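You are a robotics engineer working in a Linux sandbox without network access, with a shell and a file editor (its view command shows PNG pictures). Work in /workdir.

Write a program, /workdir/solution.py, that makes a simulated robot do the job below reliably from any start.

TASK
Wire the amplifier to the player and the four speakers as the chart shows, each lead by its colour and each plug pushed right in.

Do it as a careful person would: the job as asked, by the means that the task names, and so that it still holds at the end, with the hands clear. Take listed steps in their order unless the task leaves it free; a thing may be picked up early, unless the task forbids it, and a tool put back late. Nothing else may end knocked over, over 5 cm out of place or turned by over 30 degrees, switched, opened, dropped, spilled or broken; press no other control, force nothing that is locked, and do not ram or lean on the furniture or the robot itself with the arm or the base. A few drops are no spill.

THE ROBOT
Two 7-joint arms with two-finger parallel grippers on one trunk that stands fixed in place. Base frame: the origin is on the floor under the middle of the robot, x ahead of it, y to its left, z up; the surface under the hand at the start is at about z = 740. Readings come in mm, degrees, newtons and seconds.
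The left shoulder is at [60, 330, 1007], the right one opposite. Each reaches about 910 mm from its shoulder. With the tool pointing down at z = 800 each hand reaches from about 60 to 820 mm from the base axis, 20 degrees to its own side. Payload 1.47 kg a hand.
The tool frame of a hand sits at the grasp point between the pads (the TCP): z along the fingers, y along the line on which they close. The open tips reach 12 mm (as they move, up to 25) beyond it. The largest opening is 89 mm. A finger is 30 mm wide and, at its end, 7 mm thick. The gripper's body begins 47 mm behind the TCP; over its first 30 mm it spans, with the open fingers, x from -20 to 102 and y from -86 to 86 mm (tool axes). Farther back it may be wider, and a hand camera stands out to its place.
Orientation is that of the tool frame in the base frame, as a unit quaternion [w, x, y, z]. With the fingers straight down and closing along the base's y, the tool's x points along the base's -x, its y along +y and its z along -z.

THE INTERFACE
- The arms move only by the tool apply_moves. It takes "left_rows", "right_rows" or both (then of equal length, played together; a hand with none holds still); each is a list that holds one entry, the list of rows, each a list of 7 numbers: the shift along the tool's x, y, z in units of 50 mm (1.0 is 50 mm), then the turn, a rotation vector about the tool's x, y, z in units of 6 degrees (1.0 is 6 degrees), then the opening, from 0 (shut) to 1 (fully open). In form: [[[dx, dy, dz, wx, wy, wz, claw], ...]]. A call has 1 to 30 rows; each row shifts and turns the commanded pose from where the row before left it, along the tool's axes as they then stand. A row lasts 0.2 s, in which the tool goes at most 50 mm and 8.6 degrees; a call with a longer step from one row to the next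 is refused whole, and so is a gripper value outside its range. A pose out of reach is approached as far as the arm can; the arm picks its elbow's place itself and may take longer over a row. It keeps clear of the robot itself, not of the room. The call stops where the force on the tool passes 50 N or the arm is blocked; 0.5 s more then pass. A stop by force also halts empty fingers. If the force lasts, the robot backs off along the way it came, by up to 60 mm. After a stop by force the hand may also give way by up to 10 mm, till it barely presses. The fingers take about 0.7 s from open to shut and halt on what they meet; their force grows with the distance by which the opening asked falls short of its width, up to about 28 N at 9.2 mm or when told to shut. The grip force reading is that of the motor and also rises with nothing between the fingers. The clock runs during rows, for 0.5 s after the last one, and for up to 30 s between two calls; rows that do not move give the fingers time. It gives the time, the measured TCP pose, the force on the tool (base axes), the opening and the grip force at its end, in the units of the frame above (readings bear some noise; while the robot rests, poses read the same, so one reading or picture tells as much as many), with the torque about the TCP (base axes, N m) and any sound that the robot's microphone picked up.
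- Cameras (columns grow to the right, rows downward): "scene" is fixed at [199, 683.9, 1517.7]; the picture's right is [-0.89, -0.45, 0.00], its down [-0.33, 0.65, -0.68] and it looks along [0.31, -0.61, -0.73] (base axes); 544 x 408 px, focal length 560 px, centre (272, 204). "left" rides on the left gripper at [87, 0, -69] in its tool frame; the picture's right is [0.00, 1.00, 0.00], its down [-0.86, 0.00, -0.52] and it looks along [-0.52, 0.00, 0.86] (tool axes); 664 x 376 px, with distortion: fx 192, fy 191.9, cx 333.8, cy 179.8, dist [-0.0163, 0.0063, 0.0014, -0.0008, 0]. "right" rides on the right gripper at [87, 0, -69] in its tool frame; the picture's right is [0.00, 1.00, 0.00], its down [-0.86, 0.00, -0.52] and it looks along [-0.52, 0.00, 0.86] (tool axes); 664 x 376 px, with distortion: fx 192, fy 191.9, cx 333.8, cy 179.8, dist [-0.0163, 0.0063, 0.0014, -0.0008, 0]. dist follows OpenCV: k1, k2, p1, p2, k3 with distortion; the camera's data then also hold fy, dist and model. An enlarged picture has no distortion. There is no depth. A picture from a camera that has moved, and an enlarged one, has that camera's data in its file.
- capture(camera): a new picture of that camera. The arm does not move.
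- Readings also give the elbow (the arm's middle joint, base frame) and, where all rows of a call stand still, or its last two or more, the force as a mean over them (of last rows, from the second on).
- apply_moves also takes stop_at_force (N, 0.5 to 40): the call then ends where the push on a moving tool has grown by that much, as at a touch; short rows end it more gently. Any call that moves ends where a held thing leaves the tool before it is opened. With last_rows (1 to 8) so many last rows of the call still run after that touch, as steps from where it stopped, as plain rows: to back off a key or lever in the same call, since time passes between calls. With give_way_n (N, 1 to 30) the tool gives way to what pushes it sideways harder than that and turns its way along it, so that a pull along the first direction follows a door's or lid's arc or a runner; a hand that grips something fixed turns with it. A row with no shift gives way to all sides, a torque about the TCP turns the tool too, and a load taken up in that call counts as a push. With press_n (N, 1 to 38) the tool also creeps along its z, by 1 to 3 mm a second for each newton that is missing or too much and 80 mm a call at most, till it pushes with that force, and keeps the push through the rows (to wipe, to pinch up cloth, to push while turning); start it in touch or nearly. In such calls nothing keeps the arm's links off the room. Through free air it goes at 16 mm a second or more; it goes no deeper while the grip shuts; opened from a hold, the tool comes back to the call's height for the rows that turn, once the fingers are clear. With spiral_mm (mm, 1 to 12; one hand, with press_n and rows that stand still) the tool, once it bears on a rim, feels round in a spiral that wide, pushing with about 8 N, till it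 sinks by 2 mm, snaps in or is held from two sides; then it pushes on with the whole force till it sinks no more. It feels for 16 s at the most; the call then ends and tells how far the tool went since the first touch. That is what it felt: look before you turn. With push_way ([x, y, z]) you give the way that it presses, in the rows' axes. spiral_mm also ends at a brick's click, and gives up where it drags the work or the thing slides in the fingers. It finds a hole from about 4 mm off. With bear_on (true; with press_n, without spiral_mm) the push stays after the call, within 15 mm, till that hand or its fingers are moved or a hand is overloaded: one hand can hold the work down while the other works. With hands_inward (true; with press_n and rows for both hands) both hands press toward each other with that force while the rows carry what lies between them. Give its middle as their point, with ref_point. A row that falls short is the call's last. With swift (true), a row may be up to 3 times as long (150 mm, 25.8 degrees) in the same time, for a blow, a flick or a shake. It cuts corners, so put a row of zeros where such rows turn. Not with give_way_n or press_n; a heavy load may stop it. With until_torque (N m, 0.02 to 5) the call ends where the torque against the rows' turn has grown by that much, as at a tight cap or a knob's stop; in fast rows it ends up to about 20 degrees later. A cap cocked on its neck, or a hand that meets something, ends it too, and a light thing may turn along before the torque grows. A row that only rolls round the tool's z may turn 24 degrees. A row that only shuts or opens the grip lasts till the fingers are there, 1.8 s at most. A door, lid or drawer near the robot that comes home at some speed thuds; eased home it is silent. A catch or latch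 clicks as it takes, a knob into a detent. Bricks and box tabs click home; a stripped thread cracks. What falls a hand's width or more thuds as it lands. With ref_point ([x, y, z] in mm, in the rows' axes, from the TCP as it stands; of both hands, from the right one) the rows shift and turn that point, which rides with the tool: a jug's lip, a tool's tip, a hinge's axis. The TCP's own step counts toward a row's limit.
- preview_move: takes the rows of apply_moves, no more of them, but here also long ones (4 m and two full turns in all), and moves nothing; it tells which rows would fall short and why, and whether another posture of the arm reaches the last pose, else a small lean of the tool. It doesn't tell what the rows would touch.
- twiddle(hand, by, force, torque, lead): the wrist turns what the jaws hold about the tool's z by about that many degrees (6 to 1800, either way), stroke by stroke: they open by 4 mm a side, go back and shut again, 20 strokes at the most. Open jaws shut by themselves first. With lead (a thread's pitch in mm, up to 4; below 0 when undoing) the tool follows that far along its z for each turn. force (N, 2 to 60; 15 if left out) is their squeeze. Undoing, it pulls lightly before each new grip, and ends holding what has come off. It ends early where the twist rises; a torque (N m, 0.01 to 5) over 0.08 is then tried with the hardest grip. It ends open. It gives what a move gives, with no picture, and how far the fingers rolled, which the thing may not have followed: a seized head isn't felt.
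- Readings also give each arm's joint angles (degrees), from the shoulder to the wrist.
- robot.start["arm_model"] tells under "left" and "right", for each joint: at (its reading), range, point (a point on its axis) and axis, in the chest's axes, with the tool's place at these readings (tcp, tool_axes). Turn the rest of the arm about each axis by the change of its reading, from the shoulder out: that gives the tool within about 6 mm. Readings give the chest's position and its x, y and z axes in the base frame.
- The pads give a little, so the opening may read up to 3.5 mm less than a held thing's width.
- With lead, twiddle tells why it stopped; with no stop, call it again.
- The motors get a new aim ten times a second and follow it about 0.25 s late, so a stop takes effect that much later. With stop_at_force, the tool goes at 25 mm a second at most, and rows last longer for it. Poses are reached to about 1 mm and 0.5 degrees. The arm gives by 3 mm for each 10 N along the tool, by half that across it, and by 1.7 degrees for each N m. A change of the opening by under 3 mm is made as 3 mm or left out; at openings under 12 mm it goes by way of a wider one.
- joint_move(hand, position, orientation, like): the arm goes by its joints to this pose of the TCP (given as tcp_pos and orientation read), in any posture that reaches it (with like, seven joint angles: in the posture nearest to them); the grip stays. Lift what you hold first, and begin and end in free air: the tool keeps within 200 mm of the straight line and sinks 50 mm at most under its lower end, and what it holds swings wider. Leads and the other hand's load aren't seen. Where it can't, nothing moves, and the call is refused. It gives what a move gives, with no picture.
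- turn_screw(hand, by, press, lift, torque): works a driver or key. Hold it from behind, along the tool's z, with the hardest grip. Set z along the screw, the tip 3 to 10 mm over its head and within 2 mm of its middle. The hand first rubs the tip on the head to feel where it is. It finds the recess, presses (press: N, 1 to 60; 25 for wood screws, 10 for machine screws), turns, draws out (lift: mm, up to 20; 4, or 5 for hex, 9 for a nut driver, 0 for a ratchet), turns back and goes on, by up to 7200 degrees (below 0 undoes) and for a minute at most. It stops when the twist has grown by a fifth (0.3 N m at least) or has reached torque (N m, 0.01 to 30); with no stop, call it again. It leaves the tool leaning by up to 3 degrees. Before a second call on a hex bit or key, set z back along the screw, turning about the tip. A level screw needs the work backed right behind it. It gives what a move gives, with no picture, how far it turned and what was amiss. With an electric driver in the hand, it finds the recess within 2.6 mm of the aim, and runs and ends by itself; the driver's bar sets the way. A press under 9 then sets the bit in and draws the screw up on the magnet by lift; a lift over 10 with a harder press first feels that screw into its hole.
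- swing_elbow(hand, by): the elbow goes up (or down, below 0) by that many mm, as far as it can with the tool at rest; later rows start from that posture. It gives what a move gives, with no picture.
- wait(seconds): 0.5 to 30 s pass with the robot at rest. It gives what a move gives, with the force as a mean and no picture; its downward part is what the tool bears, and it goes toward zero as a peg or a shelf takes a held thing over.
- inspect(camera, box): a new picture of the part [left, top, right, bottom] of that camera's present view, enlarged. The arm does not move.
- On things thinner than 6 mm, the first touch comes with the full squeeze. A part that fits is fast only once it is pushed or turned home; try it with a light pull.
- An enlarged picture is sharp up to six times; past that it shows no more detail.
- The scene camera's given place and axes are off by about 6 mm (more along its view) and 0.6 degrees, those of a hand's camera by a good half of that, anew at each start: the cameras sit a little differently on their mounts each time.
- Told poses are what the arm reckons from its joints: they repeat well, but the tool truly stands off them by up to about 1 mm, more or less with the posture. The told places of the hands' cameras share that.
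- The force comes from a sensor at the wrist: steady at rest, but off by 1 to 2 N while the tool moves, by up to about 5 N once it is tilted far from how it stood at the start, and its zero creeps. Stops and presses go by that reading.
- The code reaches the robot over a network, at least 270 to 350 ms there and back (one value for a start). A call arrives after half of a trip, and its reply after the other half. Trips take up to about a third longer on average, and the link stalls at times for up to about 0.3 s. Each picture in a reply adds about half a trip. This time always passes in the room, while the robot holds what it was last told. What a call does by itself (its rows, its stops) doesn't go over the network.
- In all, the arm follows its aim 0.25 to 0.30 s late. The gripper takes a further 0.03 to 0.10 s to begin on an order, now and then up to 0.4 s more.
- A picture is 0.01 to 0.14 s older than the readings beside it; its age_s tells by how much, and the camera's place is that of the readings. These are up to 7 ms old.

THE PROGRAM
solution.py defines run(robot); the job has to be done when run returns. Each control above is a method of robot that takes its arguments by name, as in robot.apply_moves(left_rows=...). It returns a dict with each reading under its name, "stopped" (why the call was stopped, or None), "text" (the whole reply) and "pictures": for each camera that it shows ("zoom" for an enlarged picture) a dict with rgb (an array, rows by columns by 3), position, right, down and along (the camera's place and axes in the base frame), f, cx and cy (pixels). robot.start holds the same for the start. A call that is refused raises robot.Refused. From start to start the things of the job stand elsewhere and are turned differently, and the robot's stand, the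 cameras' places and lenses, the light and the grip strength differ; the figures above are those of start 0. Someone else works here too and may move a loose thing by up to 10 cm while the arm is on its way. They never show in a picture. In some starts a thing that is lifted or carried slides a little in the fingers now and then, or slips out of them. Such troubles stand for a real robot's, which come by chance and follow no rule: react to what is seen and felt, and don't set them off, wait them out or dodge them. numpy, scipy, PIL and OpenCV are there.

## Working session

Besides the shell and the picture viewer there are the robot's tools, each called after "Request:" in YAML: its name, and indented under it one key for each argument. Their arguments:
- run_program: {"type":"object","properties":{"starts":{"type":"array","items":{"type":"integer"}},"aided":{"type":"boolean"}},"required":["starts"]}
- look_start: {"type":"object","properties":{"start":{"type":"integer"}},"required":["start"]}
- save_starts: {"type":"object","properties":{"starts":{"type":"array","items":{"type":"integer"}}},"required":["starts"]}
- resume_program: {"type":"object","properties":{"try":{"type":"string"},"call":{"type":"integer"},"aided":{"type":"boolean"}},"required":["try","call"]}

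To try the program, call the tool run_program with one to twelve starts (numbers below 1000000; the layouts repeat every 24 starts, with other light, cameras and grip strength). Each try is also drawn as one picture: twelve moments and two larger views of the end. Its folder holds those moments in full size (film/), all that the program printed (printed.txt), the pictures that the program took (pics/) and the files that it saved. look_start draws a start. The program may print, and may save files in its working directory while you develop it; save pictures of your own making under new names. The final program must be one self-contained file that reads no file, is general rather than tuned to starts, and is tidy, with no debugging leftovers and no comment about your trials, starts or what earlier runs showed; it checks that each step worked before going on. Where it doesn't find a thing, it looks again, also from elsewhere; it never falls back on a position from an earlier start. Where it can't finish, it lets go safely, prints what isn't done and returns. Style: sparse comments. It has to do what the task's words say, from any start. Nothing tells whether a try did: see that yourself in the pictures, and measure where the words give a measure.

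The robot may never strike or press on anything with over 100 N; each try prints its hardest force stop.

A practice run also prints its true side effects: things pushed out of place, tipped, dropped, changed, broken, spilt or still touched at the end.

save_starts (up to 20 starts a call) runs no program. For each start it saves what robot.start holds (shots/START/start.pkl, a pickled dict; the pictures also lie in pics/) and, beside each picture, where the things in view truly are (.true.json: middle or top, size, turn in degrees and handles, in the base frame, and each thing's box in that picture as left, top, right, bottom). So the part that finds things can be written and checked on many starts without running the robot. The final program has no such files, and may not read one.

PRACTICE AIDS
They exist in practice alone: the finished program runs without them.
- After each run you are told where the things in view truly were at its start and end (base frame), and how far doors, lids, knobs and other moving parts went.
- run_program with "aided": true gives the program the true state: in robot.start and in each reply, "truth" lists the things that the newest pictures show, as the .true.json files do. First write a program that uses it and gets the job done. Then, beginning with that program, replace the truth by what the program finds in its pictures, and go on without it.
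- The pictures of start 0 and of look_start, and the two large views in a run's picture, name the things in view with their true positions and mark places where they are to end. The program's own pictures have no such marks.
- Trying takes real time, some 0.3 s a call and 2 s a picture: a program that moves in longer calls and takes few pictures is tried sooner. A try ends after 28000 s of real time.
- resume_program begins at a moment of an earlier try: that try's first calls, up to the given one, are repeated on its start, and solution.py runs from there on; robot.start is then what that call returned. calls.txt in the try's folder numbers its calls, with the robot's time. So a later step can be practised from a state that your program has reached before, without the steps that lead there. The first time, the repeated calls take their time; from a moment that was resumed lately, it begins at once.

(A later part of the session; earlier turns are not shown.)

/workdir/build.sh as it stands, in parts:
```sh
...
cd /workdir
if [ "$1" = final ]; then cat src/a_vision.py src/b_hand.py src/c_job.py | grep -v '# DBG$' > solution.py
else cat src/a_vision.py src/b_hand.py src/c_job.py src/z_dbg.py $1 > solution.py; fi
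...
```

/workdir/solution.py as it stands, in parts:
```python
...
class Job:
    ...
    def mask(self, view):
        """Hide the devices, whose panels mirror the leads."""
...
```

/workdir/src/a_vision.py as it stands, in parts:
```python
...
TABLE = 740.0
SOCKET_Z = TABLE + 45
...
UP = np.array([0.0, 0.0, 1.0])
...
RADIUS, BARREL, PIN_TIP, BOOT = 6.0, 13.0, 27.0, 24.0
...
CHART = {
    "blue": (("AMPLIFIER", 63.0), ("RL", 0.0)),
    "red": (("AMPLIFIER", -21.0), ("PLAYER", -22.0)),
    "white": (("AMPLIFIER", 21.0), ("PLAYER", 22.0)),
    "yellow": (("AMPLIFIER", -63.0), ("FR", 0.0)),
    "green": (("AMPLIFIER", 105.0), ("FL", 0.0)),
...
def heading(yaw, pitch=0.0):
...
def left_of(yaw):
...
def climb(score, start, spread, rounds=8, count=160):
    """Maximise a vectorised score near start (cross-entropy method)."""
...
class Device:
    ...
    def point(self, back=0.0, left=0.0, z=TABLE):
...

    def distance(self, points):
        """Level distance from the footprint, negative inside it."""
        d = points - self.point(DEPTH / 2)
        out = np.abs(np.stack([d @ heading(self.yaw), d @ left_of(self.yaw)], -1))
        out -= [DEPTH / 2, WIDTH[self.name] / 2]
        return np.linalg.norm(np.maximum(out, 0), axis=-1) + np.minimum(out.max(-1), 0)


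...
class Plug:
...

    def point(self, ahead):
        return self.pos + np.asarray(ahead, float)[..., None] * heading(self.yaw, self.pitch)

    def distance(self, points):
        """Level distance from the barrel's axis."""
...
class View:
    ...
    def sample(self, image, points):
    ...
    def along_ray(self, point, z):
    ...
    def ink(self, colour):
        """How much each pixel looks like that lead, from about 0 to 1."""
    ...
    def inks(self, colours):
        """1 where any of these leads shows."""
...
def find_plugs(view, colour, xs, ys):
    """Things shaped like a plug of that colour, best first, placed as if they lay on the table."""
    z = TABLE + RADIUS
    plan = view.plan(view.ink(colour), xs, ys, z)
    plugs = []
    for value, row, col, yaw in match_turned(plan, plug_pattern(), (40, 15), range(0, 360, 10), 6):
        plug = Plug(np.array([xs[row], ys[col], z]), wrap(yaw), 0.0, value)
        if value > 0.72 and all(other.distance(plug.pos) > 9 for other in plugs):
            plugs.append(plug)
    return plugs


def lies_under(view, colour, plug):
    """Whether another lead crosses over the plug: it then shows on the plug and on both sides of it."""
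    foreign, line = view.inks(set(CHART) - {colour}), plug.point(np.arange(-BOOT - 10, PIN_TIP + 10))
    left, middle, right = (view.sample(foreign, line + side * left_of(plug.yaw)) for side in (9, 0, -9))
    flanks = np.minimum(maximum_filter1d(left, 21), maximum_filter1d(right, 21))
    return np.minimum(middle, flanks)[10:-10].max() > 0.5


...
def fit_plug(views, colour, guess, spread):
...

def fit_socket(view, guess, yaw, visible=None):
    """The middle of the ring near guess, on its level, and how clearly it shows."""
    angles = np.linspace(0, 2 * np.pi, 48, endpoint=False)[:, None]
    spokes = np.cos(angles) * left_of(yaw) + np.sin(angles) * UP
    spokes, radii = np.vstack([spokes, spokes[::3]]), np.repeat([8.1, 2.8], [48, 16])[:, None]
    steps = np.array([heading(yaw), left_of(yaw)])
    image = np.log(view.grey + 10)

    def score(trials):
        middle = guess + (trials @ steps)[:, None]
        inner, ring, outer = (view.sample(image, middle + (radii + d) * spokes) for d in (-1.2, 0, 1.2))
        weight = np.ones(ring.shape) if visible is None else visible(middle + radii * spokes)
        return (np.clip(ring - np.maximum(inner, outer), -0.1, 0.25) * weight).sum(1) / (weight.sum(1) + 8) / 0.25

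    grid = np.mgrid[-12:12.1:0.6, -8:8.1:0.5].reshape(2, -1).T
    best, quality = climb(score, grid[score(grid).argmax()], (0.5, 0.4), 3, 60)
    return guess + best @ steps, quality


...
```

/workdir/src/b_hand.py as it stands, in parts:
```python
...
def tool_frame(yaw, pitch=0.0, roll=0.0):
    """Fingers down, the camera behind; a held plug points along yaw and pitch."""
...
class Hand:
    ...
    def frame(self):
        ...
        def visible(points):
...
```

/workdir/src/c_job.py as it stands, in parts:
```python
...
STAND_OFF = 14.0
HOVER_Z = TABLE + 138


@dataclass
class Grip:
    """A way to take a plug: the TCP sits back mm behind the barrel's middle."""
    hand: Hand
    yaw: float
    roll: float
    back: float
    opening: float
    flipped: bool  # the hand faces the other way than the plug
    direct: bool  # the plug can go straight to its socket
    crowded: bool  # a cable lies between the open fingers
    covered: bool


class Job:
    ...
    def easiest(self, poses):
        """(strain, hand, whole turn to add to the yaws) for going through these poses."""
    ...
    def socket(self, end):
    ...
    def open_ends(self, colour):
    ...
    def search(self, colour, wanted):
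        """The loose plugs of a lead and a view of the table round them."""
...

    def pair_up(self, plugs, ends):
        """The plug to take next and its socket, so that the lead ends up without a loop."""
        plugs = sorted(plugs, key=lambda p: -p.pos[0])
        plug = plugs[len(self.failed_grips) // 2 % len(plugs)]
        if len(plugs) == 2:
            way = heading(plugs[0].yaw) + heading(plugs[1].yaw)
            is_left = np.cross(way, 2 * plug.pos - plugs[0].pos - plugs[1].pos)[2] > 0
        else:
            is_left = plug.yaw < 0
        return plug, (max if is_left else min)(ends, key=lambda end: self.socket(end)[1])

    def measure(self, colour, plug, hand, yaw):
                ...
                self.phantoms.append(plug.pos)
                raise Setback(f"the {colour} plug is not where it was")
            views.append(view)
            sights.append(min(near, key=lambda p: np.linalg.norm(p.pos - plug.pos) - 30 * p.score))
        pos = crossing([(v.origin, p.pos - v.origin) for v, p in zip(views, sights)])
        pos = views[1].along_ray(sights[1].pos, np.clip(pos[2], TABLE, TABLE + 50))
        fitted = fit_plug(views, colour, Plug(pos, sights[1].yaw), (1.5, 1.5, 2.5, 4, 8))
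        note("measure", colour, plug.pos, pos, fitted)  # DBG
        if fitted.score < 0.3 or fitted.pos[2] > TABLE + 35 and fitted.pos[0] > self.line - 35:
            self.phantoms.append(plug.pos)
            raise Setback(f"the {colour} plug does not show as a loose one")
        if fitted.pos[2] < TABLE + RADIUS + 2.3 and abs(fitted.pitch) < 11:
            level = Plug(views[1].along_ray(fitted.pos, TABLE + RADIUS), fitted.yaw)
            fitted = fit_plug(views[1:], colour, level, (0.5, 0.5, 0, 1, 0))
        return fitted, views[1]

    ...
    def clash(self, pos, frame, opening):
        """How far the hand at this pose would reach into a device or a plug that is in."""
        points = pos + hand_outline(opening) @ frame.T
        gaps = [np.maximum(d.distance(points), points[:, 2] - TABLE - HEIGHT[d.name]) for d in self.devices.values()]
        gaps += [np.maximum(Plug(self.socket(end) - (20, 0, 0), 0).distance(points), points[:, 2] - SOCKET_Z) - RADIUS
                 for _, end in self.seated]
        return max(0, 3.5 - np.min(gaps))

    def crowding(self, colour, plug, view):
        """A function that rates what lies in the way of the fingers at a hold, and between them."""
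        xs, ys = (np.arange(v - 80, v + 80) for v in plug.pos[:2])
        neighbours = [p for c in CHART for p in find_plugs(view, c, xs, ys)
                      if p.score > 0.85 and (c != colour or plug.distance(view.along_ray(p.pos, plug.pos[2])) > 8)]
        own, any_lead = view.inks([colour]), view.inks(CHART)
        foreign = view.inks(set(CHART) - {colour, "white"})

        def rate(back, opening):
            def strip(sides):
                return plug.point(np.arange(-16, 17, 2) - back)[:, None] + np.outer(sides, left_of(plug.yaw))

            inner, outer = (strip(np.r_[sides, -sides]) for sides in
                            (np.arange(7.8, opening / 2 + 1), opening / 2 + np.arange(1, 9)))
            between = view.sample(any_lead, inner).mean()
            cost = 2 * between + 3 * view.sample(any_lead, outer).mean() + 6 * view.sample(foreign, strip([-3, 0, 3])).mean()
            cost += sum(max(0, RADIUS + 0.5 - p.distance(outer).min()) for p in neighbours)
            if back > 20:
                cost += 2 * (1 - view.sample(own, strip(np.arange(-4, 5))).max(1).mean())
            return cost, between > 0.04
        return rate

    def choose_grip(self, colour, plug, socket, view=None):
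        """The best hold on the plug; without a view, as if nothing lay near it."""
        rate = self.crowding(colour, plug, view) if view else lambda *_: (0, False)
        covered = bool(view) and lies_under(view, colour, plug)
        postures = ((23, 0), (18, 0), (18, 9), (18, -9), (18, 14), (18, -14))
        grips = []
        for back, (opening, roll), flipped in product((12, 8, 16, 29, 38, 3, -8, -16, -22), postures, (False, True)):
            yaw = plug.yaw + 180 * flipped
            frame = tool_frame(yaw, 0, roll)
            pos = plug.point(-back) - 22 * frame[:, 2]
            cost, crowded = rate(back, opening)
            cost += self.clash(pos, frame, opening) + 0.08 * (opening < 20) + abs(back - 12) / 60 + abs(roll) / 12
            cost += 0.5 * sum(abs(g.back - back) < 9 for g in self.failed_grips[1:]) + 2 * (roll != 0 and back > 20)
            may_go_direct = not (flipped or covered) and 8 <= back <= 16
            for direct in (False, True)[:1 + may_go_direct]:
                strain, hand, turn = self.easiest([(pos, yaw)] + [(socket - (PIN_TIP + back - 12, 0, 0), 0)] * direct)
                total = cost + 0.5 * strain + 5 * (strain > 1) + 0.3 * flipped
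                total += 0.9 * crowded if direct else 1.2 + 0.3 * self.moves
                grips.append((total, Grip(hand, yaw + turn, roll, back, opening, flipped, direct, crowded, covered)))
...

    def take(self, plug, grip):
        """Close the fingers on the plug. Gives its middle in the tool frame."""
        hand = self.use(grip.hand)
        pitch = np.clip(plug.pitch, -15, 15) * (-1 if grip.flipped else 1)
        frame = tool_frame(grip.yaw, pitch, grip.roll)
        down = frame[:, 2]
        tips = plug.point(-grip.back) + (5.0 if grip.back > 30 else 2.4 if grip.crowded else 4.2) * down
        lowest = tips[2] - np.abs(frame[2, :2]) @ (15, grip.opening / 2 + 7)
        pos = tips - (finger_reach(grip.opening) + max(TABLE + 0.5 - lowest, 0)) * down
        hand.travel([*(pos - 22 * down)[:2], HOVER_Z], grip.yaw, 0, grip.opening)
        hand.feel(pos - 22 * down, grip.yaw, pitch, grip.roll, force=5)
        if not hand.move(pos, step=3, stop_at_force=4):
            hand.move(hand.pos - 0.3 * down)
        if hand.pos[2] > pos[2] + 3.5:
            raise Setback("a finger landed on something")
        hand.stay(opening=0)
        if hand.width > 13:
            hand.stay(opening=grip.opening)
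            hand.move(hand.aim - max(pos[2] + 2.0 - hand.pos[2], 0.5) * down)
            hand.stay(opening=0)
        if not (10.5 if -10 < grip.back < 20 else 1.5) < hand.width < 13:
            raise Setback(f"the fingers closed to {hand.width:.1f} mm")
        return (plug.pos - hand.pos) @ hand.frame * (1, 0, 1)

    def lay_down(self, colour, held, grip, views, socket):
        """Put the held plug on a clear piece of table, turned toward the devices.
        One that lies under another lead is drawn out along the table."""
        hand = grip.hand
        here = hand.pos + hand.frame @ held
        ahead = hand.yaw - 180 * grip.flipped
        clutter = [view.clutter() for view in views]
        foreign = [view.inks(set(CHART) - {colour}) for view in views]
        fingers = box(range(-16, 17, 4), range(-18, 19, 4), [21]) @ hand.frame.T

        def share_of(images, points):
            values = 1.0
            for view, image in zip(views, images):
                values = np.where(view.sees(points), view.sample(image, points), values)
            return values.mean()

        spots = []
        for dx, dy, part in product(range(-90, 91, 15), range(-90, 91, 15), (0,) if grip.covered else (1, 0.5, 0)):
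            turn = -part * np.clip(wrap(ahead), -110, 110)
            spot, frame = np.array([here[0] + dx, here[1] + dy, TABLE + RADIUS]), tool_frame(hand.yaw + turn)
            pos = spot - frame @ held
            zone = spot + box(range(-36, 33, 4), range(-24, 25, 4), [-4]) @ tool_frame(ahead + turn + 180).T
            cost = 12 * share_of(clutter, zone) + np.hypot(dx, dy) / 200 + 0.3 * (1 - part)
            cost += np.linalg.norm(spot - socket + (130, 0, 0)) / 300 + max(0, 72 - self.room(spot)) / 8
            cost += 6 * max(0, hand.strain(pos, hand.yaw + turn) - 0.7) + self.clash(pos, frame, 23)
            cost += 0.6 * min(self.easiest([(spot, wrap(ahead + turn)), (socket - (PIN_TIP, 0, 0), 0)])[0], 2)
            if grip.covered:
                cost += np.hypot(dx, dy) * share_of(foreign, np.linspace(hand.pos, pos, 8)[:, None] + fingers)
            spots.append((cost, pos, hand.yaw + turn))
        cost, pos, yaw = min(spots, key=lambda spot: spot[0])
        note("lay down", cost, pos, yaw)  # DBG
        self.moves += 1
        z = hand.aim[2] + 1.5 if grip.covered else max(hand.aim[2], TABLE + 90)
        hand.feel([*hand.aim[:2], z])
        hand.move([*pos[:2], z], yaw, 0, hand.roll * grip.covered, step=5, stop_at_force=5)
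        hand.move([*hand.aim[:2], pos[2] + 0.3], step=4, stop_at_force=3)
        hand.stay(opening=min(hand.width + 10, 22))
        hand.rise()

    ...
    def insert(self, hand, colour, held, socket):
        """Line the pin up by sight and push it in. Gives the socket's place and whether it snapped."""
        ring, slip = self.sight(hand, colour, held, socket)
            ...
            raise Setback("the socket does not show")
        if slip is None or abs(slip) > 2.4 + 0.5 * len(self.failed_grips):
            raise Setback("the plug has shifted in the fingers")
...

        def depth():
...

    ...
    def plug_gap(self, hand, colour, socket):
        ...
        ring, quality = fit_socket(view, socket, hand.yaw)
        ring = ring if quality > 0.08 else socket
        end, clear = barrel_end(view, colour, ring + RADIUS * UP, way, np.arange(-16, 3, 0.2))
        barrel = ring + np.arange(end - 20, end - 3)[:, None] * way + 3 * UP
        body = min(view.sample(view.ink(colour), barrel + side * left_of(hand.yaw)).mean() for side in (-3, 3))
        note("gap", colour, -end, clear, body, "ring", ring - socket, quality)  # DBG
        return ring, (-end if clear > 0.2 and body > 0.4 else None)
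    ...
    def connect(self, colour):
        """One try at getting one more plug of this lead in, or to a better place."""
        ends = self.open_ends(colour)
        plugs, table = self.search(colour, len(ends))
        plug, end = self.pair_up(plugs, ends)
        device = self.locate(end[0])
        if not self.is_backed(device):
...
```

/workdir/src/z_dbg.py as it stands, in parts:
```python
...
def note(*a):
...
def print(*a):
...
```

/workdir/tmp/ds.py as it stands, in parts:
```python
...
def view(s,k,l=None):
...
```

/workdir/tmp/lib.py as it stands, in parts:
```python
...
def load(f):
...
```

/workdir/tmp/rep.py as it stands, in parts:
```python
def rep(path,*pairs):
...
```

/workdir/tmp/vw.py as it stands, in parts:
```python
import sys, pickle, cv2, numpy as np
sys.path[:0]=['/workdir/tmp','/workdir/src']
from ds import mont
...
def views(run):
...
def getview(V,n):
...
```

View /workdir/tmp/m0.png

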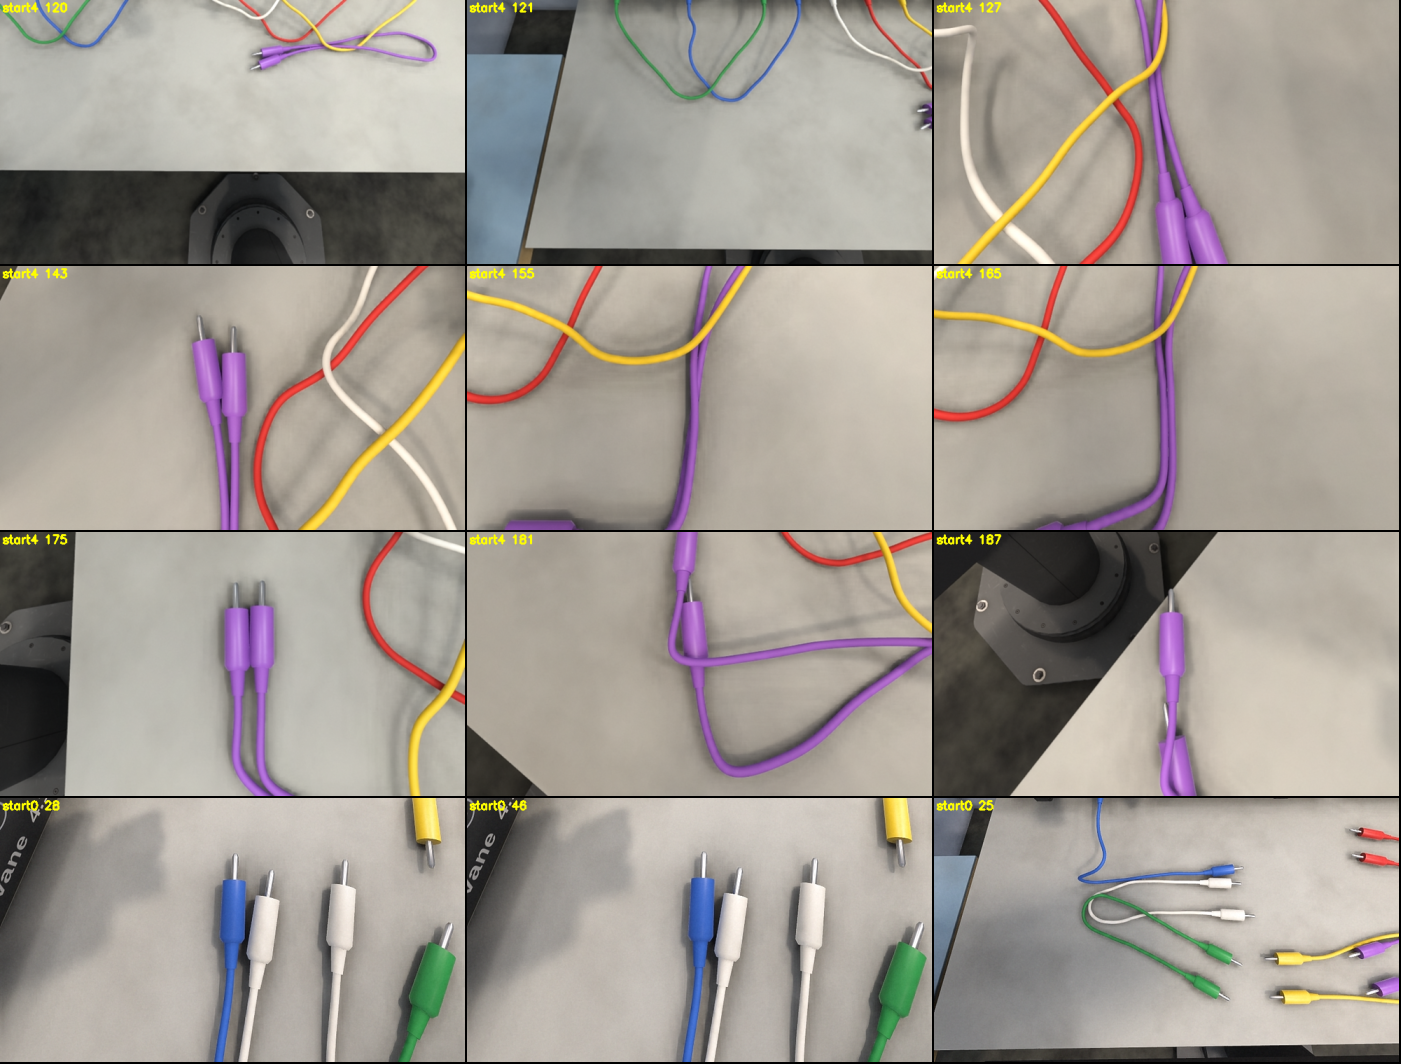

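```bash
cd /workdir && cat > tmp/ringtest.py <<'EOF'
import sys,re,numpy as np
sys.path[:0]=['/workdir/tmp','/workdir/src']
from vw import views,getview
from a_vision import *
def fit(view, guess, yaw, plugged):
    angles = np.linspace(0, 2 * np.pi, 48, endpoint=False)[:, None]
    spokes = np.cos(angles) * left_of(yaw) + np.sin(angles) * UP
    spokes, radii = np.vstack([spokes, spokes[::3]]), np.repeat([8.1, 2.8], [48, 16])[:, None]
    steps = np.array([heading(yaw), left_of(yaw)])
    image = np.log(view.grey + 10)
    weight=((radii[:,0]>6)&(spokes[:,2]>-0.6))*1.0
    def score(trials):
        middle = guess + (trials @ steps)[:, None]
        inner, ring, outer = (view.sample(image, middle + (radii + d) * spokes) for d in (-1.2, 0, 1.2))
        return (np.clip(ring - np.maximum(inner, outer), -0.1, 0.25) * weight).sum(1) / (weight.sum() + 8) / 0.25
    grid = np.mgrid[-12:12.1:0.6, -8:8.1:0.5].reshape(2, -1).T
    s=score(grid); b=grid[s.argmax()]
    best, quality = climb(score, b, (0.5, 0.4), 3, 60)
    far=np.linalg.norm(grid-b,axis=1)>4
    return best, quality, s[far].max()
for run in sys.argv[1:]:
    V=views(run); L=open('runs/%s/log.txt'%run).read().split('\n'); out=[]
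    for i,l in enumerate(L):
        if ' gap ' in l:
            n=int(L[i-1].split()[1]); v=getview(V,n)
            # socket guess: on the optical geometry
            yaw=np.degrees(np.arctan2(-v.frame[1,0],-v.frame[0,0]))
            w=l.split()
            c=v.origin+v.axes[:,2]*1.0
            pic=V[n][1]
            # centre of box is socket+(-17.5,0,0)
            h,wd=v.grey.shape
            d=v.axes@np.array([(wd/2-v.centre[0])/v.f,(h/2-v.centre[1])/v.f,1])
            p=v.origin+d*(SOCKET_Z-v.origin[2])/d[2]+ (20,0,0)
            b,q,f=fit(v,p,yaw,True)
            out.append('%s%d(%.0f,%.0f)%.2f/%.2f'%('' if float(w[5])>.4 else 'E',n,b[0],b[1],q,f))
    print(run,' '.join(out))
EOF
python tmp/ringtest.py 019_start0 019_start10 019_start4
```

```text
019_start0 E13(-2,-1)0.46/0.11 E14(1,-0)0.46/0.18 22(0,1)0.46/0.05 E31(-1,-1)0.47/0.10 E40(-2,-1)0.45/0.10 54(-0,0)0.46/0.12 62(0,3)0.56/0.06 70(2,1)0.49/0.07 78(2,-4)0.47/0.01 92(1,-2)0.43/0.11 100(2,-0)0.43/0.06 108(-0,2)0.54/0.10 109(0,2)0.51/0.10 117(-0,-0)0.48/0.09 126(1,-0)0.47/0.11 140(2,-0)0.43/0.08 148(0,0)0.47/0.04 151(-1,-0)0.42/0.12 152(-1,-2)0.43/0.08 153(0,-0)0.46/0.10 154(-1,-0)0.45/0.14 E155(0,-1)0.43/0.12 156(-0,-2)0.43/0.14 157(-0,-0)0.46/0.06 158(-0,-0)0.46/0.07 159(-0,0)0.47/0.09 160(-1,-1)0.49/0.14 161(-0,1)0.46/0.09 162(0,0)0.46/0.10 177(-1,-0)0.49/0.09 180(-1,-1)0.41/0.12 181(-1,-1)0.41/0.10 182(-0,-1)0.47/0.09 183(-1,-1)0.47/0.15 184(-1,-1)0.43/0.14 185(-0,0)0.43/0.14 186(-1,-1)0.45/0.09 187(-2,-0)0.46/0.06 188(-1,-1)0.48/0.11 189(-1,-1)0.51/0.14 190(0,1)0.48/0.08 191(-0,-0)0.46/0.09
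019_start10 25(2,0)0.44/0.04 33(1,1)0.42/0.08 E49(-2,-1)0.41/0.09 E50(-1,0)0.43/0.09 58(1,1)0.47/0.09 72(0,-2)0.44/0.05 80(1,-2)0.45/0.09 81(1,-1)0.43/0.02 95(1,-1)0.46/0.14 E111(-2,-2)0.43/0.17 E112(-1,1)0.43/0.12 120(1,-2)0.44/0.06 128(1,1)0.41/0.11 136(0,3)0.44/0.11 144(2,2)0.43/0.11 E154(-0,0)0.43/0.11 E155(-1,0)0.43/0.12 163(1,-1)0.43/0.06 171(2,1)0.41/0.03 174(-1,-1)0.44/0.10 175(-1,-3)0.44/0.12 176(-2,-2)0.43/0.09 177(-1,-1)0.45/0.09 178(-1,0)0.43/0.08 179(-1,-0)0.44/0.17 180(-2,0)0.42/0.09 181(-2,1)0.41/0.08 182(-2,-0)0.42/0.08 E183(-2,-1)0.47/0.13 184(0,0)0.43/0.07 185(-1,1)0.45/0.10 195(-10,3)0.54/0.09 198(-0,-1)0.44/0.09 199(-0,-3)0.47/0.08 200(-3,-1)0.47/0.08 201(-1,-1)0.43/0.09 202(-4,3)0.52/0.07 203(-5,4)0.50/0.07 204(-7,3)0.49/0.08 205(-8,3)0.47/0.06 206(-10,2)0.50/0.11 207(-10,3)0.53/0.07 208(-0,0)0.42/0.06 209(-1,2)0.45/0.10
019_start4 20(1,-0)0.43/0.08 34(2,-0)0.45/0.04 42(1,2)0.45/0.07 50(2,1)0.43/0.08 64(0,-0)0.43/0.03 72(1,3)0.44/0.10 80(-1,0)0.42/0.09 94(1,1)0.45/0.11 108(0,-3)0.44/0.09 116(1,-1)0.44/0.08 E130(-1,0)0.43/0.13 E131(-1,1)0.48/0.12 E158(-2,-0)0.44/0.14 E159(1,-1)0.47/0.18 E168(-2,-1)0.44/0.13 E169(0,-0)0.45/0.16 189(1,1)0.42/0.08 203(1,1)0.43/0.03 206(0,0)0.43/0.06 207(-0,0)0.44/0.09 208(-2,3)0.52/0.08 209(-1,0)0.47/0.12 210(-1,-0)0.44/0.14 211(-2,-3)0.42/0.15 212(-0,2)0.43/0.07 213(-1,-0)0.43/0.04 214(-1,1)0.44/0.13 215(-1,-2)0.46/0.14 216(1,1)0.44/0.07 217(-0,-1)0.47/0.07
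```

```bash
cd /workdir && cat > tmp/filltest.py <<'EOF'
import sys,re,numpy as np
sys.path[:0]=['/workdir/tmp','/workdir/src']
from vw import views,getview
from a_vision import *
for run in sys.argv[1:]:
    V=views(run); L=open('runs/%s/log.txt'%run).read().split('\n'); out=[]
    for i,l in enumerate(L):
        if ' measure ' in l:
            n=int(L[i-1].split()[1]); v=getview(V,n); w=l.split(); pos,yaw,pitch,sc=eval(w[-1])
            p=Plug(np.array(pos),yaw,pitch)
            pts=p.point(np.arange(-10,11))[:,None]+np.outer([-4.8,4.8],left_of(yaw))
            anyl=v.sample(v.inks(CHART),pts).mean(); own=v.sample(v.inks([w[2]]),pts).mean()
            pin=p.point(np.arange(16,25))[:,None]+np.outer([-.5,.5],left_of(yaw))
            out.append('%d:%.2f/%.2f/%.2f/%.1f'%(n,sc,anyl,own,v.sample(v.inks([w[2]]),pin).mean()))
    print(run,' '.join(out))
EOF
python tmp/filltest.py 019_start0 019_start1 019_start10 019_start4
```

```text
019_start0 9:0.83/1.00/1.00/0.0 20:0.82/1.00/1.00/0.1 28:0.81/1.00/1.00/0.0 37:0.83/1.00/1.00/0.0 46:0.83/1.00/1.00/0.0 52:0.81/1.00/1.00/0.0 60:0.79/1.00/1.00/0.0 68:0.78/1.00/1.00/0.0 76:0.78/0.50/0.50/0.4 84:0.82/0.89/0.89/0.5 90:0.88/0.50/0.50/0.3 98:0.83/1.00/1.00/0.0 106:0.79/1.00/1.00/0.0 115:0.71/1.00/1.00/0.0 124:0.77/1.00/1.00/0.0 132:0.86/1.00/1.00/0.0 138:0.86/1.00/1.00/0.0 146:0.81/1.00/1.00/0.0 174:0.67/1.00/1.00/0.0
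019_start1 11:0.83/1.00/1.00/0.0 17:0.80/1.00/1.00/0.0 25:0.81/1.00/1.00/0.0 31:0.80/1.00/1.00/0.0 40:0.76/1.00/1.00/0.0 46:0.77/1.00/1.00/0.0 56:0.76/1.00/1.00/0.0 64:0.73/0.50/0.50/0.5 70:0.93/0.50/0.50/0.4 78:0.80/0.60/0.60/0.6 86:0.90/0.50/0.50/0.2 94:0.48/0.96/0.70/0.0 102:0.81/1.00/1.00/0.0 109:0.77/1.00/1.00/0.0 118:0.74/1.00/1.00/0.0 130:0.57/0.94/0.71/0.0 140:0.55/0.87/0.50/0.0 150:0.49/0.90/0.61/0.0 164:0.49/0.86/0.50/0.0 206:0.71/1.00/1.00/0.0 214:0.72/1.00/1.00/0.0 222:0.84/1.00/1.00/0.0 232:0.81/1.00/1.00/0.0
019_start10 11:0.77/1.00/1.00/0.0 17:0.73/1.00/1.00/0.0 23:0.77/1.00/1.00/0.0 31:0.76/1.00/1.00/0.0 39:0.78/1.00/1.00/0.0 45:0.78/1.00/1.00/0.0 56:0.78/1.00/1.00/0.0 64:0.80/1.00/1.00/0.0 70:0.79/1.00/1.00/0.0 78:0.79/0.50/0.50/0.2 87:0.74/0.72/0.72/0.4 93:0.93/0.50/0.50/0.1 101:0.79/1.00/1.00/0.0 107:0.76/1.00/1.00/0.0 118:0.77/1.00/1.00/0.0 126:0.77/1.00/1.00/0.0 134:0.72/1.00/1.00/0.0 142:0.66/1.00/1.00/0.0 150:0.84/1.00/1.00/0.0 161:0.75/1.00/1.00/0.0 169:0.77/1.00/1.00/0.0 192:0.41/0.50/0.50/1.0
019_start4 11:0.81/1.00/1.00/0.0 18:0.81/1.00/1.00/0.0 26:0.79/1.00/1.00/0.0 32:0.80/1.00/1.00/0.0 40:0.76/1.00/1.00/0.0 48:0.77/1.00/1.00/0.0 56:0.80/0.69/0.69/0.8 62:0.72/0.50/0.50/0.5 70:0.90/0.50/0.50/0.7 78:0.74/1.00/1.00/0.0 86:0.73/1.00/1.00/0.0 92:0.76/1.00/1.00/0.0 100:0.76/1.00/1.00/0.0 106:0.72/1.00/1.00/0.0 114:0.75/1.00/1.00/0.0 127:0.28/0.50/0.50/1.0 143:0.62/1.00/1.00/0.0 155:0.31/0.55/0.50/0.6 165:0.33/0.50/0.50/0.0 175:0.54/1.00/1.00/0.0 181:0.39/1.00/1.00/1.0 187:0.85/1.00/1.00/0.0 195:0.82/1.00/1.00/0.1 201:0.78/1.00/1.00/0.0
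```

```bash
cd /workdir && cat tmp/rep.py && cp -r src src_v2 && cat > tmp/e1.py <<'EOF'
import sys; sys.path.insert(0,'/workdir/tmp')
from rep import rep
A,B,C='src/a_vision.py','src/b_hand.py','src/c_job.py'
rep(A,
'''    def distance(self, points):
        """Level distance from the barrel's axis."""
        ahead = np.clip((points - self.pos) @ heading(self.yaw), -BARREL - 5, BARREL + 5)
        return np.linalg.norm((points - self.point(ahead))[..., :2], axis=-1)
''','''    def distance(self, points):
        """Level distance from the barrel, the pin or the boot, negative inside them."""
        ahead, side = (points - self.pos) @ heading(self.yaw), np.abs((points - self.pos) @ left_of(self.yaw))
        parts = ((-BARREL - 2, BARREL, RADIUS), (BARREL, PIN_TIP, 1.8), (-BOOT, -BARREL, 3.0))
        return np.min([np.max([rear - ahead, ahead - front, side - radius], 0) for rear, front, radius in parts], 0)
''',
"other.distance(plug.pos) > 9 for","other.distance(plug.pos) > 3 for",
('def fit_socket(','    grid = np.mgrid[-12:12.1'),
'''def fit_socket(view, guess, yaw, visible=None):
    """The middle of the ring near guess, on its level, and how clearly it shows.
    Without a test of what is visible, only the arc that a plug would leave free counts."""
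    angles = np.linspace(0, 2 * np.pi, 48, endpoint=False)[:, None]
    spokes = np.cos(angles) * left_of(yaw) + np.sin(angles) * UP
    spokes, radii = np.vstack([spokes, spokes[::3]]), np.repeat([8.1, 2.8], [48, 16])[:, None]
    arc = (radii[:, 0] > RADIUS) & (spokes[:, 2] > -0.6)
    steps = np.array([heading(yaw), left_of(yaw)])
    image = np.log(view.grey + 10)

    def score(trials):
        middle = guess + (trials @ steps)[:, None]
        inner, ring, outer = (view.sample(image, middle + (radii + d) * spokes) for d in (-1.2, 0, 1.2))
        weight = visible(middle + radii * spokes) if visible else arc
        return (np.clip(ring - np.maximum(inner, outer), -0.1, 0.25) * weight).sum(-1) / (weight.sum(-1) + 8) / 0.25

''')
EOF
python tmp/e1.py; grep -n "grid = np.mgrid\[-12:12.1" -B6 -A3 src/a_vision.py
```

```text
def rep(path,*pairs):
    s=open(path).read()
    for a,b in zip(pairs[::2],pairs[1::2]):
        if isinstance(a,tuple):
            i=s.index(a[0]); j=s.index(a[1],i) if a[1] else len(s); s=s[:i]+b+s[j:]
        else:
            assert s.count(a)==1,(s.count(a),a); s=s.replace(a,b)
    open(path,'w').write(s)
385-    def score(trials):
386-        middle = guess + (trials @ steps)[:, None]
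387-        inner, ring, outer = (view.sample(image, middle + (radii + d) * spokes) for d in (-1.2, 0, 1.2))
388-        weight = visible(middle + radii * spokes) if visible else arc
389-        return (np.clip(ring - np.maximum(inner, outer), -0.1, 0.25) * weight).sum(-1) / (weight.sum(-1) + 8) / 0.25
390-
391:    grid = np.mgrid[-12:12.1:0.6, -8:8.1:0.5].reshape(2, -1).T
392-    best, quality = climb(score, grid[score(grid).argmax()], (0.5, 0.4), 3, 60)
393-    return guess + best @ steps, quality
394-
```

```bash
cd /workdir && cat > tmp/e2.py <<'EOF'
import sys; sys.path.insert(0,'/workdir/tmp')
from rep import rep
A,B,C='src/a_vision.py','src/b_hand.py','src/c_job.py'
rep(C,
'''    """A way to take a plug: the TCP sits back mm behind the barrel's middle."""''',
'''    """A way to take a plug: the TCP sits back mm behind the barrel's middle and left mm beside it."""''',
'''    back: float
    opening''','''    back: float
    left: float
    opening''',
'''HOVER_Z = TABLE + 138
''','''HOVER_Z = TABLE + 138

# Where a plug can be held, as (back, left): by the barrel, the pin or the cable.
HOLDS = [(back, 0) for back in (12, 8, 16, 29, 3, -8, -16, -22)] + list(product((-30, 39), (0, 5.5, -5.5)))
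''',
('    def pair_up(','        if len(plugs) == 2:'),
'''    def pair_up(self, colour, plugs, view):
        """The plug to take next and its socket, so that the lead ends up without a loop."""
        plugs = sorted(plugs, key=lambda p: (p.score < 0.9 or lies_under(view, colour, p), -p.pos[0]))
        plug = plugs[(len(self.failed_grips) // 2 + self.moves // 3) % len(plugs)]
''',
"(max if is_left else min)(ends, key","(max if is_left else min)(self.open_ends(colour), key",
'''        ends = self.open_ends(colour)
        plugs, table = self.search(colour, len(ends))
        plug, end = self.pair_up(plugs, ends)
''','''        plugs, table = self.search(colour, len(self.open_ends(colour)))
        plug, end = self.pair_up(colour, plugs, table)
''',
'''        if fitted.score < 0.3 or fitted.pos[2] > TABLE + 35 and fitted.pos[0] > self.line - 35:
''','''        flanks = views[1].sample(views[1].inks(CHART), fitted.strip(np.arange(-10, 11), (-4.8, 4.8))).mean()
        if fitted.score + 0.4 * flanks < 0.6 or fitted.pos[2] > TABLE + 32 and fitted.pos[0] > self.line - 50:
''',
('        gaps += [np.maximum(Plug(','        return max(0, 3.5'),
'''        gaps += [np.maximum(Plug(self.socket(end) - (BARREL, 0, 0), 0).distance(points),
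                            points[:, 2] - SOCKET_Z - RADIUS) for _, end in self.seated]
''',
('    def crowding(','    def take('),
'''    def crowding(self, colour, plug, view):
        """A function that rates what lies in the way of the fingers at a hold, and between them."""
        xs, ys = (np.arange(v - 80, v + 80) for v in plug.pos[:2])
        neighbours = [fit_plug([view], c, p, (1, 1, 0, 4, 0)) for c in CHART for p in find_plugs(view, c, xs, ys)
                      if c != colour or plug.distance(view.along_ray(p.pos, plug.pos[2])) > 2]
        own, any_lead = view.inks([colour]), view.inks(CHART)
        foreign = view.inks(set(CHART) - {colour, "white"})

        @lru_cache(None)
        def rate(back, left, opening):
            along, sides = np.arange(-16, 17, 2) - back, np.arange(-opening / 2 - 8, opening / 2 + 9)
            inside = np.abs(sides) <= opening / 2
            beside = np.abs(sides + left) > (4.5 if back > 35 else 7.7)
            inner, outer = (plug.strip(along, sides[part] + left) for part in (inside & beside, ~inside))
            between = view.sample(any_lead, inner).mean()
            cost = 2 * between + 3 * view.sample(any_lead, outer).mean()
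            cost += 6 * view.sample(foreign, plug.strip(along, (-3, 0, 3))).mean()
            cost += sum(max(0, 0.5 - p.distance(outer).min()) + (p.distance(inner).min() < 0)
                        for p in neighbours if p.score > 0.5)
            if back > 20:
                cost += 2 * (1 - view.sample(own, plug.strip(along, np.arange(-4, 5))).max(1).mean())
            return cost, between > 0.04
        return rate

    def choose_grip(self, colour, plug, socket, view=None):
        """The best hold on the plug; without a view, as if nothing lay near it."""
        rate = self.crowding(colour, plug, view) if view else lambda *_: (0, False)
        covered = bool(view) and lies_under(view, colour, plug)
        postures = ((23, 0), (18, 0), (18, 9), (18, -9), (18, 14), (18, -14))
        grips = []
        for (back, left), (opening, roll), flipped in product(HOLDS, postures, (False, True)):
            yaw = plug.yaw + 180 * flipped
            frame = tool_frame(yaw, 0, roll)
            pos = plug.point(-back, left) - 22 * frame[:, 2]
            cost, crowded = rate(back, left, opening)
            cost += self.clash(pos, frame, opening) + 0.08 * (opening < 20) + abs(back - 12) / 60 + abs(left) / 40
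            cost += abs(roll) / 12 + 2 * (roll != 0 and abs(back) > 25)
            cost += 0.5 * sum(abs(g.back - back) < 9 for g in self.failed_grips[1:])
            may_go_direct = not (flipped or covered) and 8 <= back <= 16
            for direct in (False, True)[:1 + may_go_direct]:
                strain, hand, turn = self.easiest([(pos, yaw)] + [(socket - (PIN_TIP + back - 12, 0, 0), 0)] * direct)
                total = cost + 0.5 * strain + 5 * (strain > 1) + 0.3 * flipped
                total += 0.9 * crowded if direct else 1.2 + 0.3 * self.moves
                grip = Grip(hand, yaw + turn, roll, back, left, opening, flipped, direct, crowded, covered)
                grips.append((total, grip))
        cost, grip = min(grips, key=lambda g: g[0])
        note("grip", cost, grip.hand.side, [v for v in vars(grip).values()][1:6], [k for k, v in list(vars(grip).items())[6:] if v])  # DBG
        return grip

''',
'''        tips = plug.point(-grip.back) + (5.0 if grip.back > 30 else 2.4 if grip.crowded else 4.2) * down
''','''        depth = 5.0 if abs(grip.back) >= 30 else 2.4 if grip.crowded else 4.2
        tips = plug.point(-grip.back, grip.left) + depth * down
''',
'''        One that lies under another lead is drawn out along the table."""
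        hand = grip.hand
''','''        One that lies under another lead is first drawn along the table."""
        hand, low = grip.hand, grip.covered and self.moves % 2 == 0
''',
"(0,) if grip.covered else (1, 0.5, 0)","(0,) if low else (1, 0.5, 0)",
'''            if grip.covered:
                cost += np.hypot(dx, dy) * share_of(foreign, np.linspace(hand.pos, pos, 8)[:, None] + fingers)
''','''            cost += 9 * (grip.covered and np.hypot(dx, dy) < 28)
            if low:
                cost += np.hypot(dx, dy) * share_of(foreign, np.linspace(hand.pos, pos, 8)[:, None] + fingers)
''',
"hand.aim[2] + 1.5 if grip.covered else","hand.aim[2] + 1.5 if low else",
"hand.roll * grip.covered","hand.roll * low",
"abs(slip) > 2.4 + 0.5 * len(self.failed_grips)","abs(slip + 0.9) > 3 + 0.5 * len(self.failed_grips)",
"ring = ring if quality > 0.08 else socket","ring = ring if quality > 0.25 else socket",
'''        barrel = ring + np.arange(end - 20, end - 3)[:, None] * way + 3 * UP
        body = min(view.sample(view.ink(colour), barrel + side * left_of(hand.yaw)).mean() for side in (-3, 3))
''','''        barrel = Plug(ring + 3 * UP, hand.yaw).strip(np.arange(end - 20, end - 3), (-3, 3))
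        body = view.sample(view.ink(colour), barrel).mean(0).min()
''')
rep(A,
'''    def point(self, ahead):
        return self.pos + np.asarray(ahead, float)[..., None] * heading(self.yaw, self.pitch)
''','''    def point(self, ahead, left=0.0):
        ahead, left = (np.asarray(v, float)[..., None] for v in (ahead, left))
        return self.pos + ahead * heading(self.yaw, self.pitch) + left * left_of(self.yaw)

    def strip(self, aheads, lefts):
        return self.point(aheads[:, None], lefts)
''',
'''    foreign, line = view.inks(set(CHART) - {colour}), plug.point(np.arange(-BOOT - 10, PIN_TIP + 10))
    left, middle, right = (view.sample(foreign, line + side * left_of(plug.yaw)) for side in (9, 0, -9))
''','''    points = plug.strip(np.arange(-BOOT - 10, PIN_TIP + 10), (9, 0, -9))
    left, middle, right = view.sample(view.inks(set(CHART) - {colour}), points).T
''')
EOF
python tmp/e2.py && ./build.sh && cat tmp/smoke.py
```

```text
1274 solution.py
import sys,pickle,time,numpy as np
sys.path[:0]=['tmp','src']
import os; os.chdir('/workdir')
src=open('solution.py').read(); g={}; exec(src,g)
g['_log']=lambda s: sys.stdout.write(s[:200]+'\n')
import vw,cv2
V=vw.views('015_start4')
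def gv(n):
    _,p,sh,roll,cast,pos,frame,w,side=V[n]; p=dict(p); p['rgb']=cv2.imdecode(p['rgb'],1); return g['View'](p,sh,roll,cast)
class R: start=pickle.load(open('shots/4/start.pkl','rb')); Refused=KeyError
job=g['Job'](R); D=g['Device']
job.devices={n:D(n,586,y,0) for n,y in (('FL',425),('RL',331),('AMPLIFIER',135),('PLAYER',-64),('FR',-172),('RR',-280))}
job.backed_at={'AMPLIFIER':586}
job.seated={(c,e) for c in('blue','red') for e in g['CHART'][c]}
for n in (66,69,73):
    t=job.mask(gv(n)); print([(p.pos[:2],round(p.score,2)) for p in job.loose_plugs(t,'white',np.arange(250.,586),np.arange(-200.,400))])
plug=g['Plug'](np.array([444.6,247.7,746]),-122.9); close=job.mask(gv(72)); sock=job.socket(('AMPLIFIER',21))
t0=time.time(); grip=job.choose_grip('white',plug,sock,close); print(time.time()-t0)
job.choose_grip('white',g['Plug'](np.array([413,267,746.]),-122.9),sock,close)
job.choose_grip('blue',g['Plug'](np.array([536,100,746.]),-97),sock)
job.choose_grip('blue',g['Plug'](np.array([531,100,746.]),-97),sock)
job.choose_grip('blue',g['Plug'](np.array([521,100,746.]),-97),sock)
h=grip.hand; h.reply=dict(h.reply); pos=plug.point(-grip.back)+[0,0,21]
h.reply[h.side+'_tcp_pos']=pos; h.reply[h.side+'_orientation']=np.roll(g['Rotation'].from_matrix(g['tool_frame'](grip.yaw)).as_quat(),1); h.yaw=grip.yaw; h.aim=pos
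h.play=lambda *a,**k: True
t0=time.time(); job.lay_down('white',(plug.pos-h.pos)@h.frame,grip,(job.mask(gv(69)),close),sock); print(time.time()-t0,pos)
```

```bash
cd /workdir && cat > tmp/gtest.py <<'EOF'
import sys,pickle,time,re,numpy as np
sys.path[:0]=['tmp','src']
import os; os.chdir('/workdir')
src=open('solution.py').read(); g={}; exec(src,g)
g['_log']=lambda s: sys.stdout.write(s[:200]+'\n')
import vw,cv2
def setup(run,n):
    V=vw.views(run)
    def gv(n):
        _,p,sh,roll,cast,pos,frame,w,side=V[n]; p=dict(p); p['rgb']=cv2.imdecode(p['rgb'],1); return g['View'](p,sh,roll,cast)
    class R: start=pickle.load(open('shots/%d/start.pkl'%(int(run.split('start')[1])%24),'rb')); Refused=KeyError
    job=g['Job'](R); D=g['Device']
    L=open('runs/%s/log.txt'%run).read().split('\n')
    for i,l in enumerate(L):
        w=l.split()
        if len(w)>1 and w[1]=='survey':
            for m in re.finditer(r'([A-Z]+)\(([^)]*)\)',l): x,y,a,q=eval(m.group(2)); job.devices[m.group(1)]=D(m.group(1),x,y,a)
        if len(w)>1 and w[1]=='pushed': job.backed_at[w[2]]=float(w[3]); job.devices[w[2]].x=float(w[3]); job.devices[w[2]].yaw=0
        if len(w)>1 and w[1]=='locate' and w[3]!='None': job.devices[w[2]]=D(w[2],*eval(w[3]))
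        if l=='    view %d'%n: break
    w=L[i+1].split(); pos,yaw,pitch,sc=eval(w[-1]); plug=g['Plug'](np.array(pos),yaw,pitch)
    return job,gv,w[2],plug,L[i+2]
if __name__=='__main__':
  for a in sys.argv[1:]:
    if 'start' in a: run=a; continue
    job,gv,c,plug,old=setup(run,int(a)); t0=time.time()
    print(run,a,'old',old); job.choose_grip(c,plug,job.socket(g['CHART'][c][0]),job.mask(gv(int(a)))); print('   %.1fs'%(time.time()-t0))
EOF
python tmp/gtest.py 019_start0 9 28 52 019_start4 26 86 100 143 175 181 019_start1 25 64 78 94 102 130 150 019_start10 17 87
```

```text
019_start0 9 old [144] grip 0.40 left (260.8,0,12,18) (direct)
[0] grip 0.67 left (261.4,0,12,0,18) (direct)
   0.7s
019_start0 28 old [272] grip 7.8 left (277.1,0,8,18) (direct)
[0] grip 2.04 left (277.3,0,-30,5.5,23) ()
   0.7s
019_start0 52 old [414] grip 0.83 left (284.1,0,8,23) (direct)
[0] grip 0.27 left (284.0,0,12,0,23) (direct)
   0.7s
019_start4 26 old [253] grip 1.53 left (310.9,0,-8,23) ()
[0] grip 0.92 left (311.8,0,8,0,18) (direct)
   0.7s
019_start4 86 old [713] grip 1.53 left (90.9,0,-8,23) ()
[0] grip 1.53 left (90.1,0,-8,0,23) ()
   0.6s
019_start4 100 old [806] grip 4.8 left (253.2,0,-22,18) ()
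[0] grip 1.00 left (253.8,0,12,0,18) (direct)
   0.7s
019_start4 143 old [1083] grip 2.60 right (-259.3,0,38,23) (crowded)
[0] grip 2.63 left (100.2,0,39,0,23) (crowded)
   0.7s
019_start4 175 old [1268] grip 3.1 left (80.1,0,38,23) (crowded)
[0] grip 2.37 left (79.5,0,39,-5.5,23) (crowded)
   0.6s
019_start4 181 old [1314] grip 1.87 right (-145.9,0,12,23) (direct,crowded)
[0] grip 1.54 right (-144.5,0,12,0,23) (direct,crowded)
   0.6s
019_start1 25 old [290] grip 1.77 left (293.5,0,-22,23) ()
[0] grip 1.61 left (294.2,0,-8,0,18) ()
   0.7s
019_start1 64 old [586] grip 1.79 left (295.8,0,-16,18) ()
[0] grip 1.79 left (295.5,0,-16,0,18) ()
   0.7s
019_start1 78 old [695] grip 1.38 right (-81.2,0,3,23) ()
[0] grip 1.36 left (278.7,0,3,0,23) ()
   0.8s
019_start1 94 old [802] grip 2.19 right (-292.6,0,38,23) (crowded,covered)
[0] grip 1.98 left (64.4,0,39,0,23) (crowded,covered)
   0.8s
019_start1 102 old [869] grip 2.25 right (-288.1,0,38,23) (crowded)
[0] grip 1.94 left (72.1,0,39,0,23) ()
   0.7s
019_start1 130 old [1077] grip 2.15 left (299.4,0,-8,23) (crowded,covered)
[0] grip 2.16 left (298.9,0,-8,0,23) (crowded,covered)
   0.7s
019_start1 150 old [1199] grip 2.36 left (296.2,0,-8,23) (covered)
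[0] grip 1.72 left (296.2,0,-8,0,23) (covered)
   0.7s
019_start10 17 old [201] grip 2.18 left (-21.7,0,-22,18) ()
[0] grip 1.87 left (-20.6,0,-22,0,18) ()
   0.7s
019_start10 87 old [715] grip 1.48 right (-115.1,0,29,23) ()
[0] grip 1.48 left (245.3,0,29,0,23) ()
   0.8s
```

```bash
cd /workdir && python tmp/vw.py 019_start4 26 86 100 019_start0 9 52 019_start1 25 78 94 102 019_start10 17 87 101
```

```text
(no output)
```

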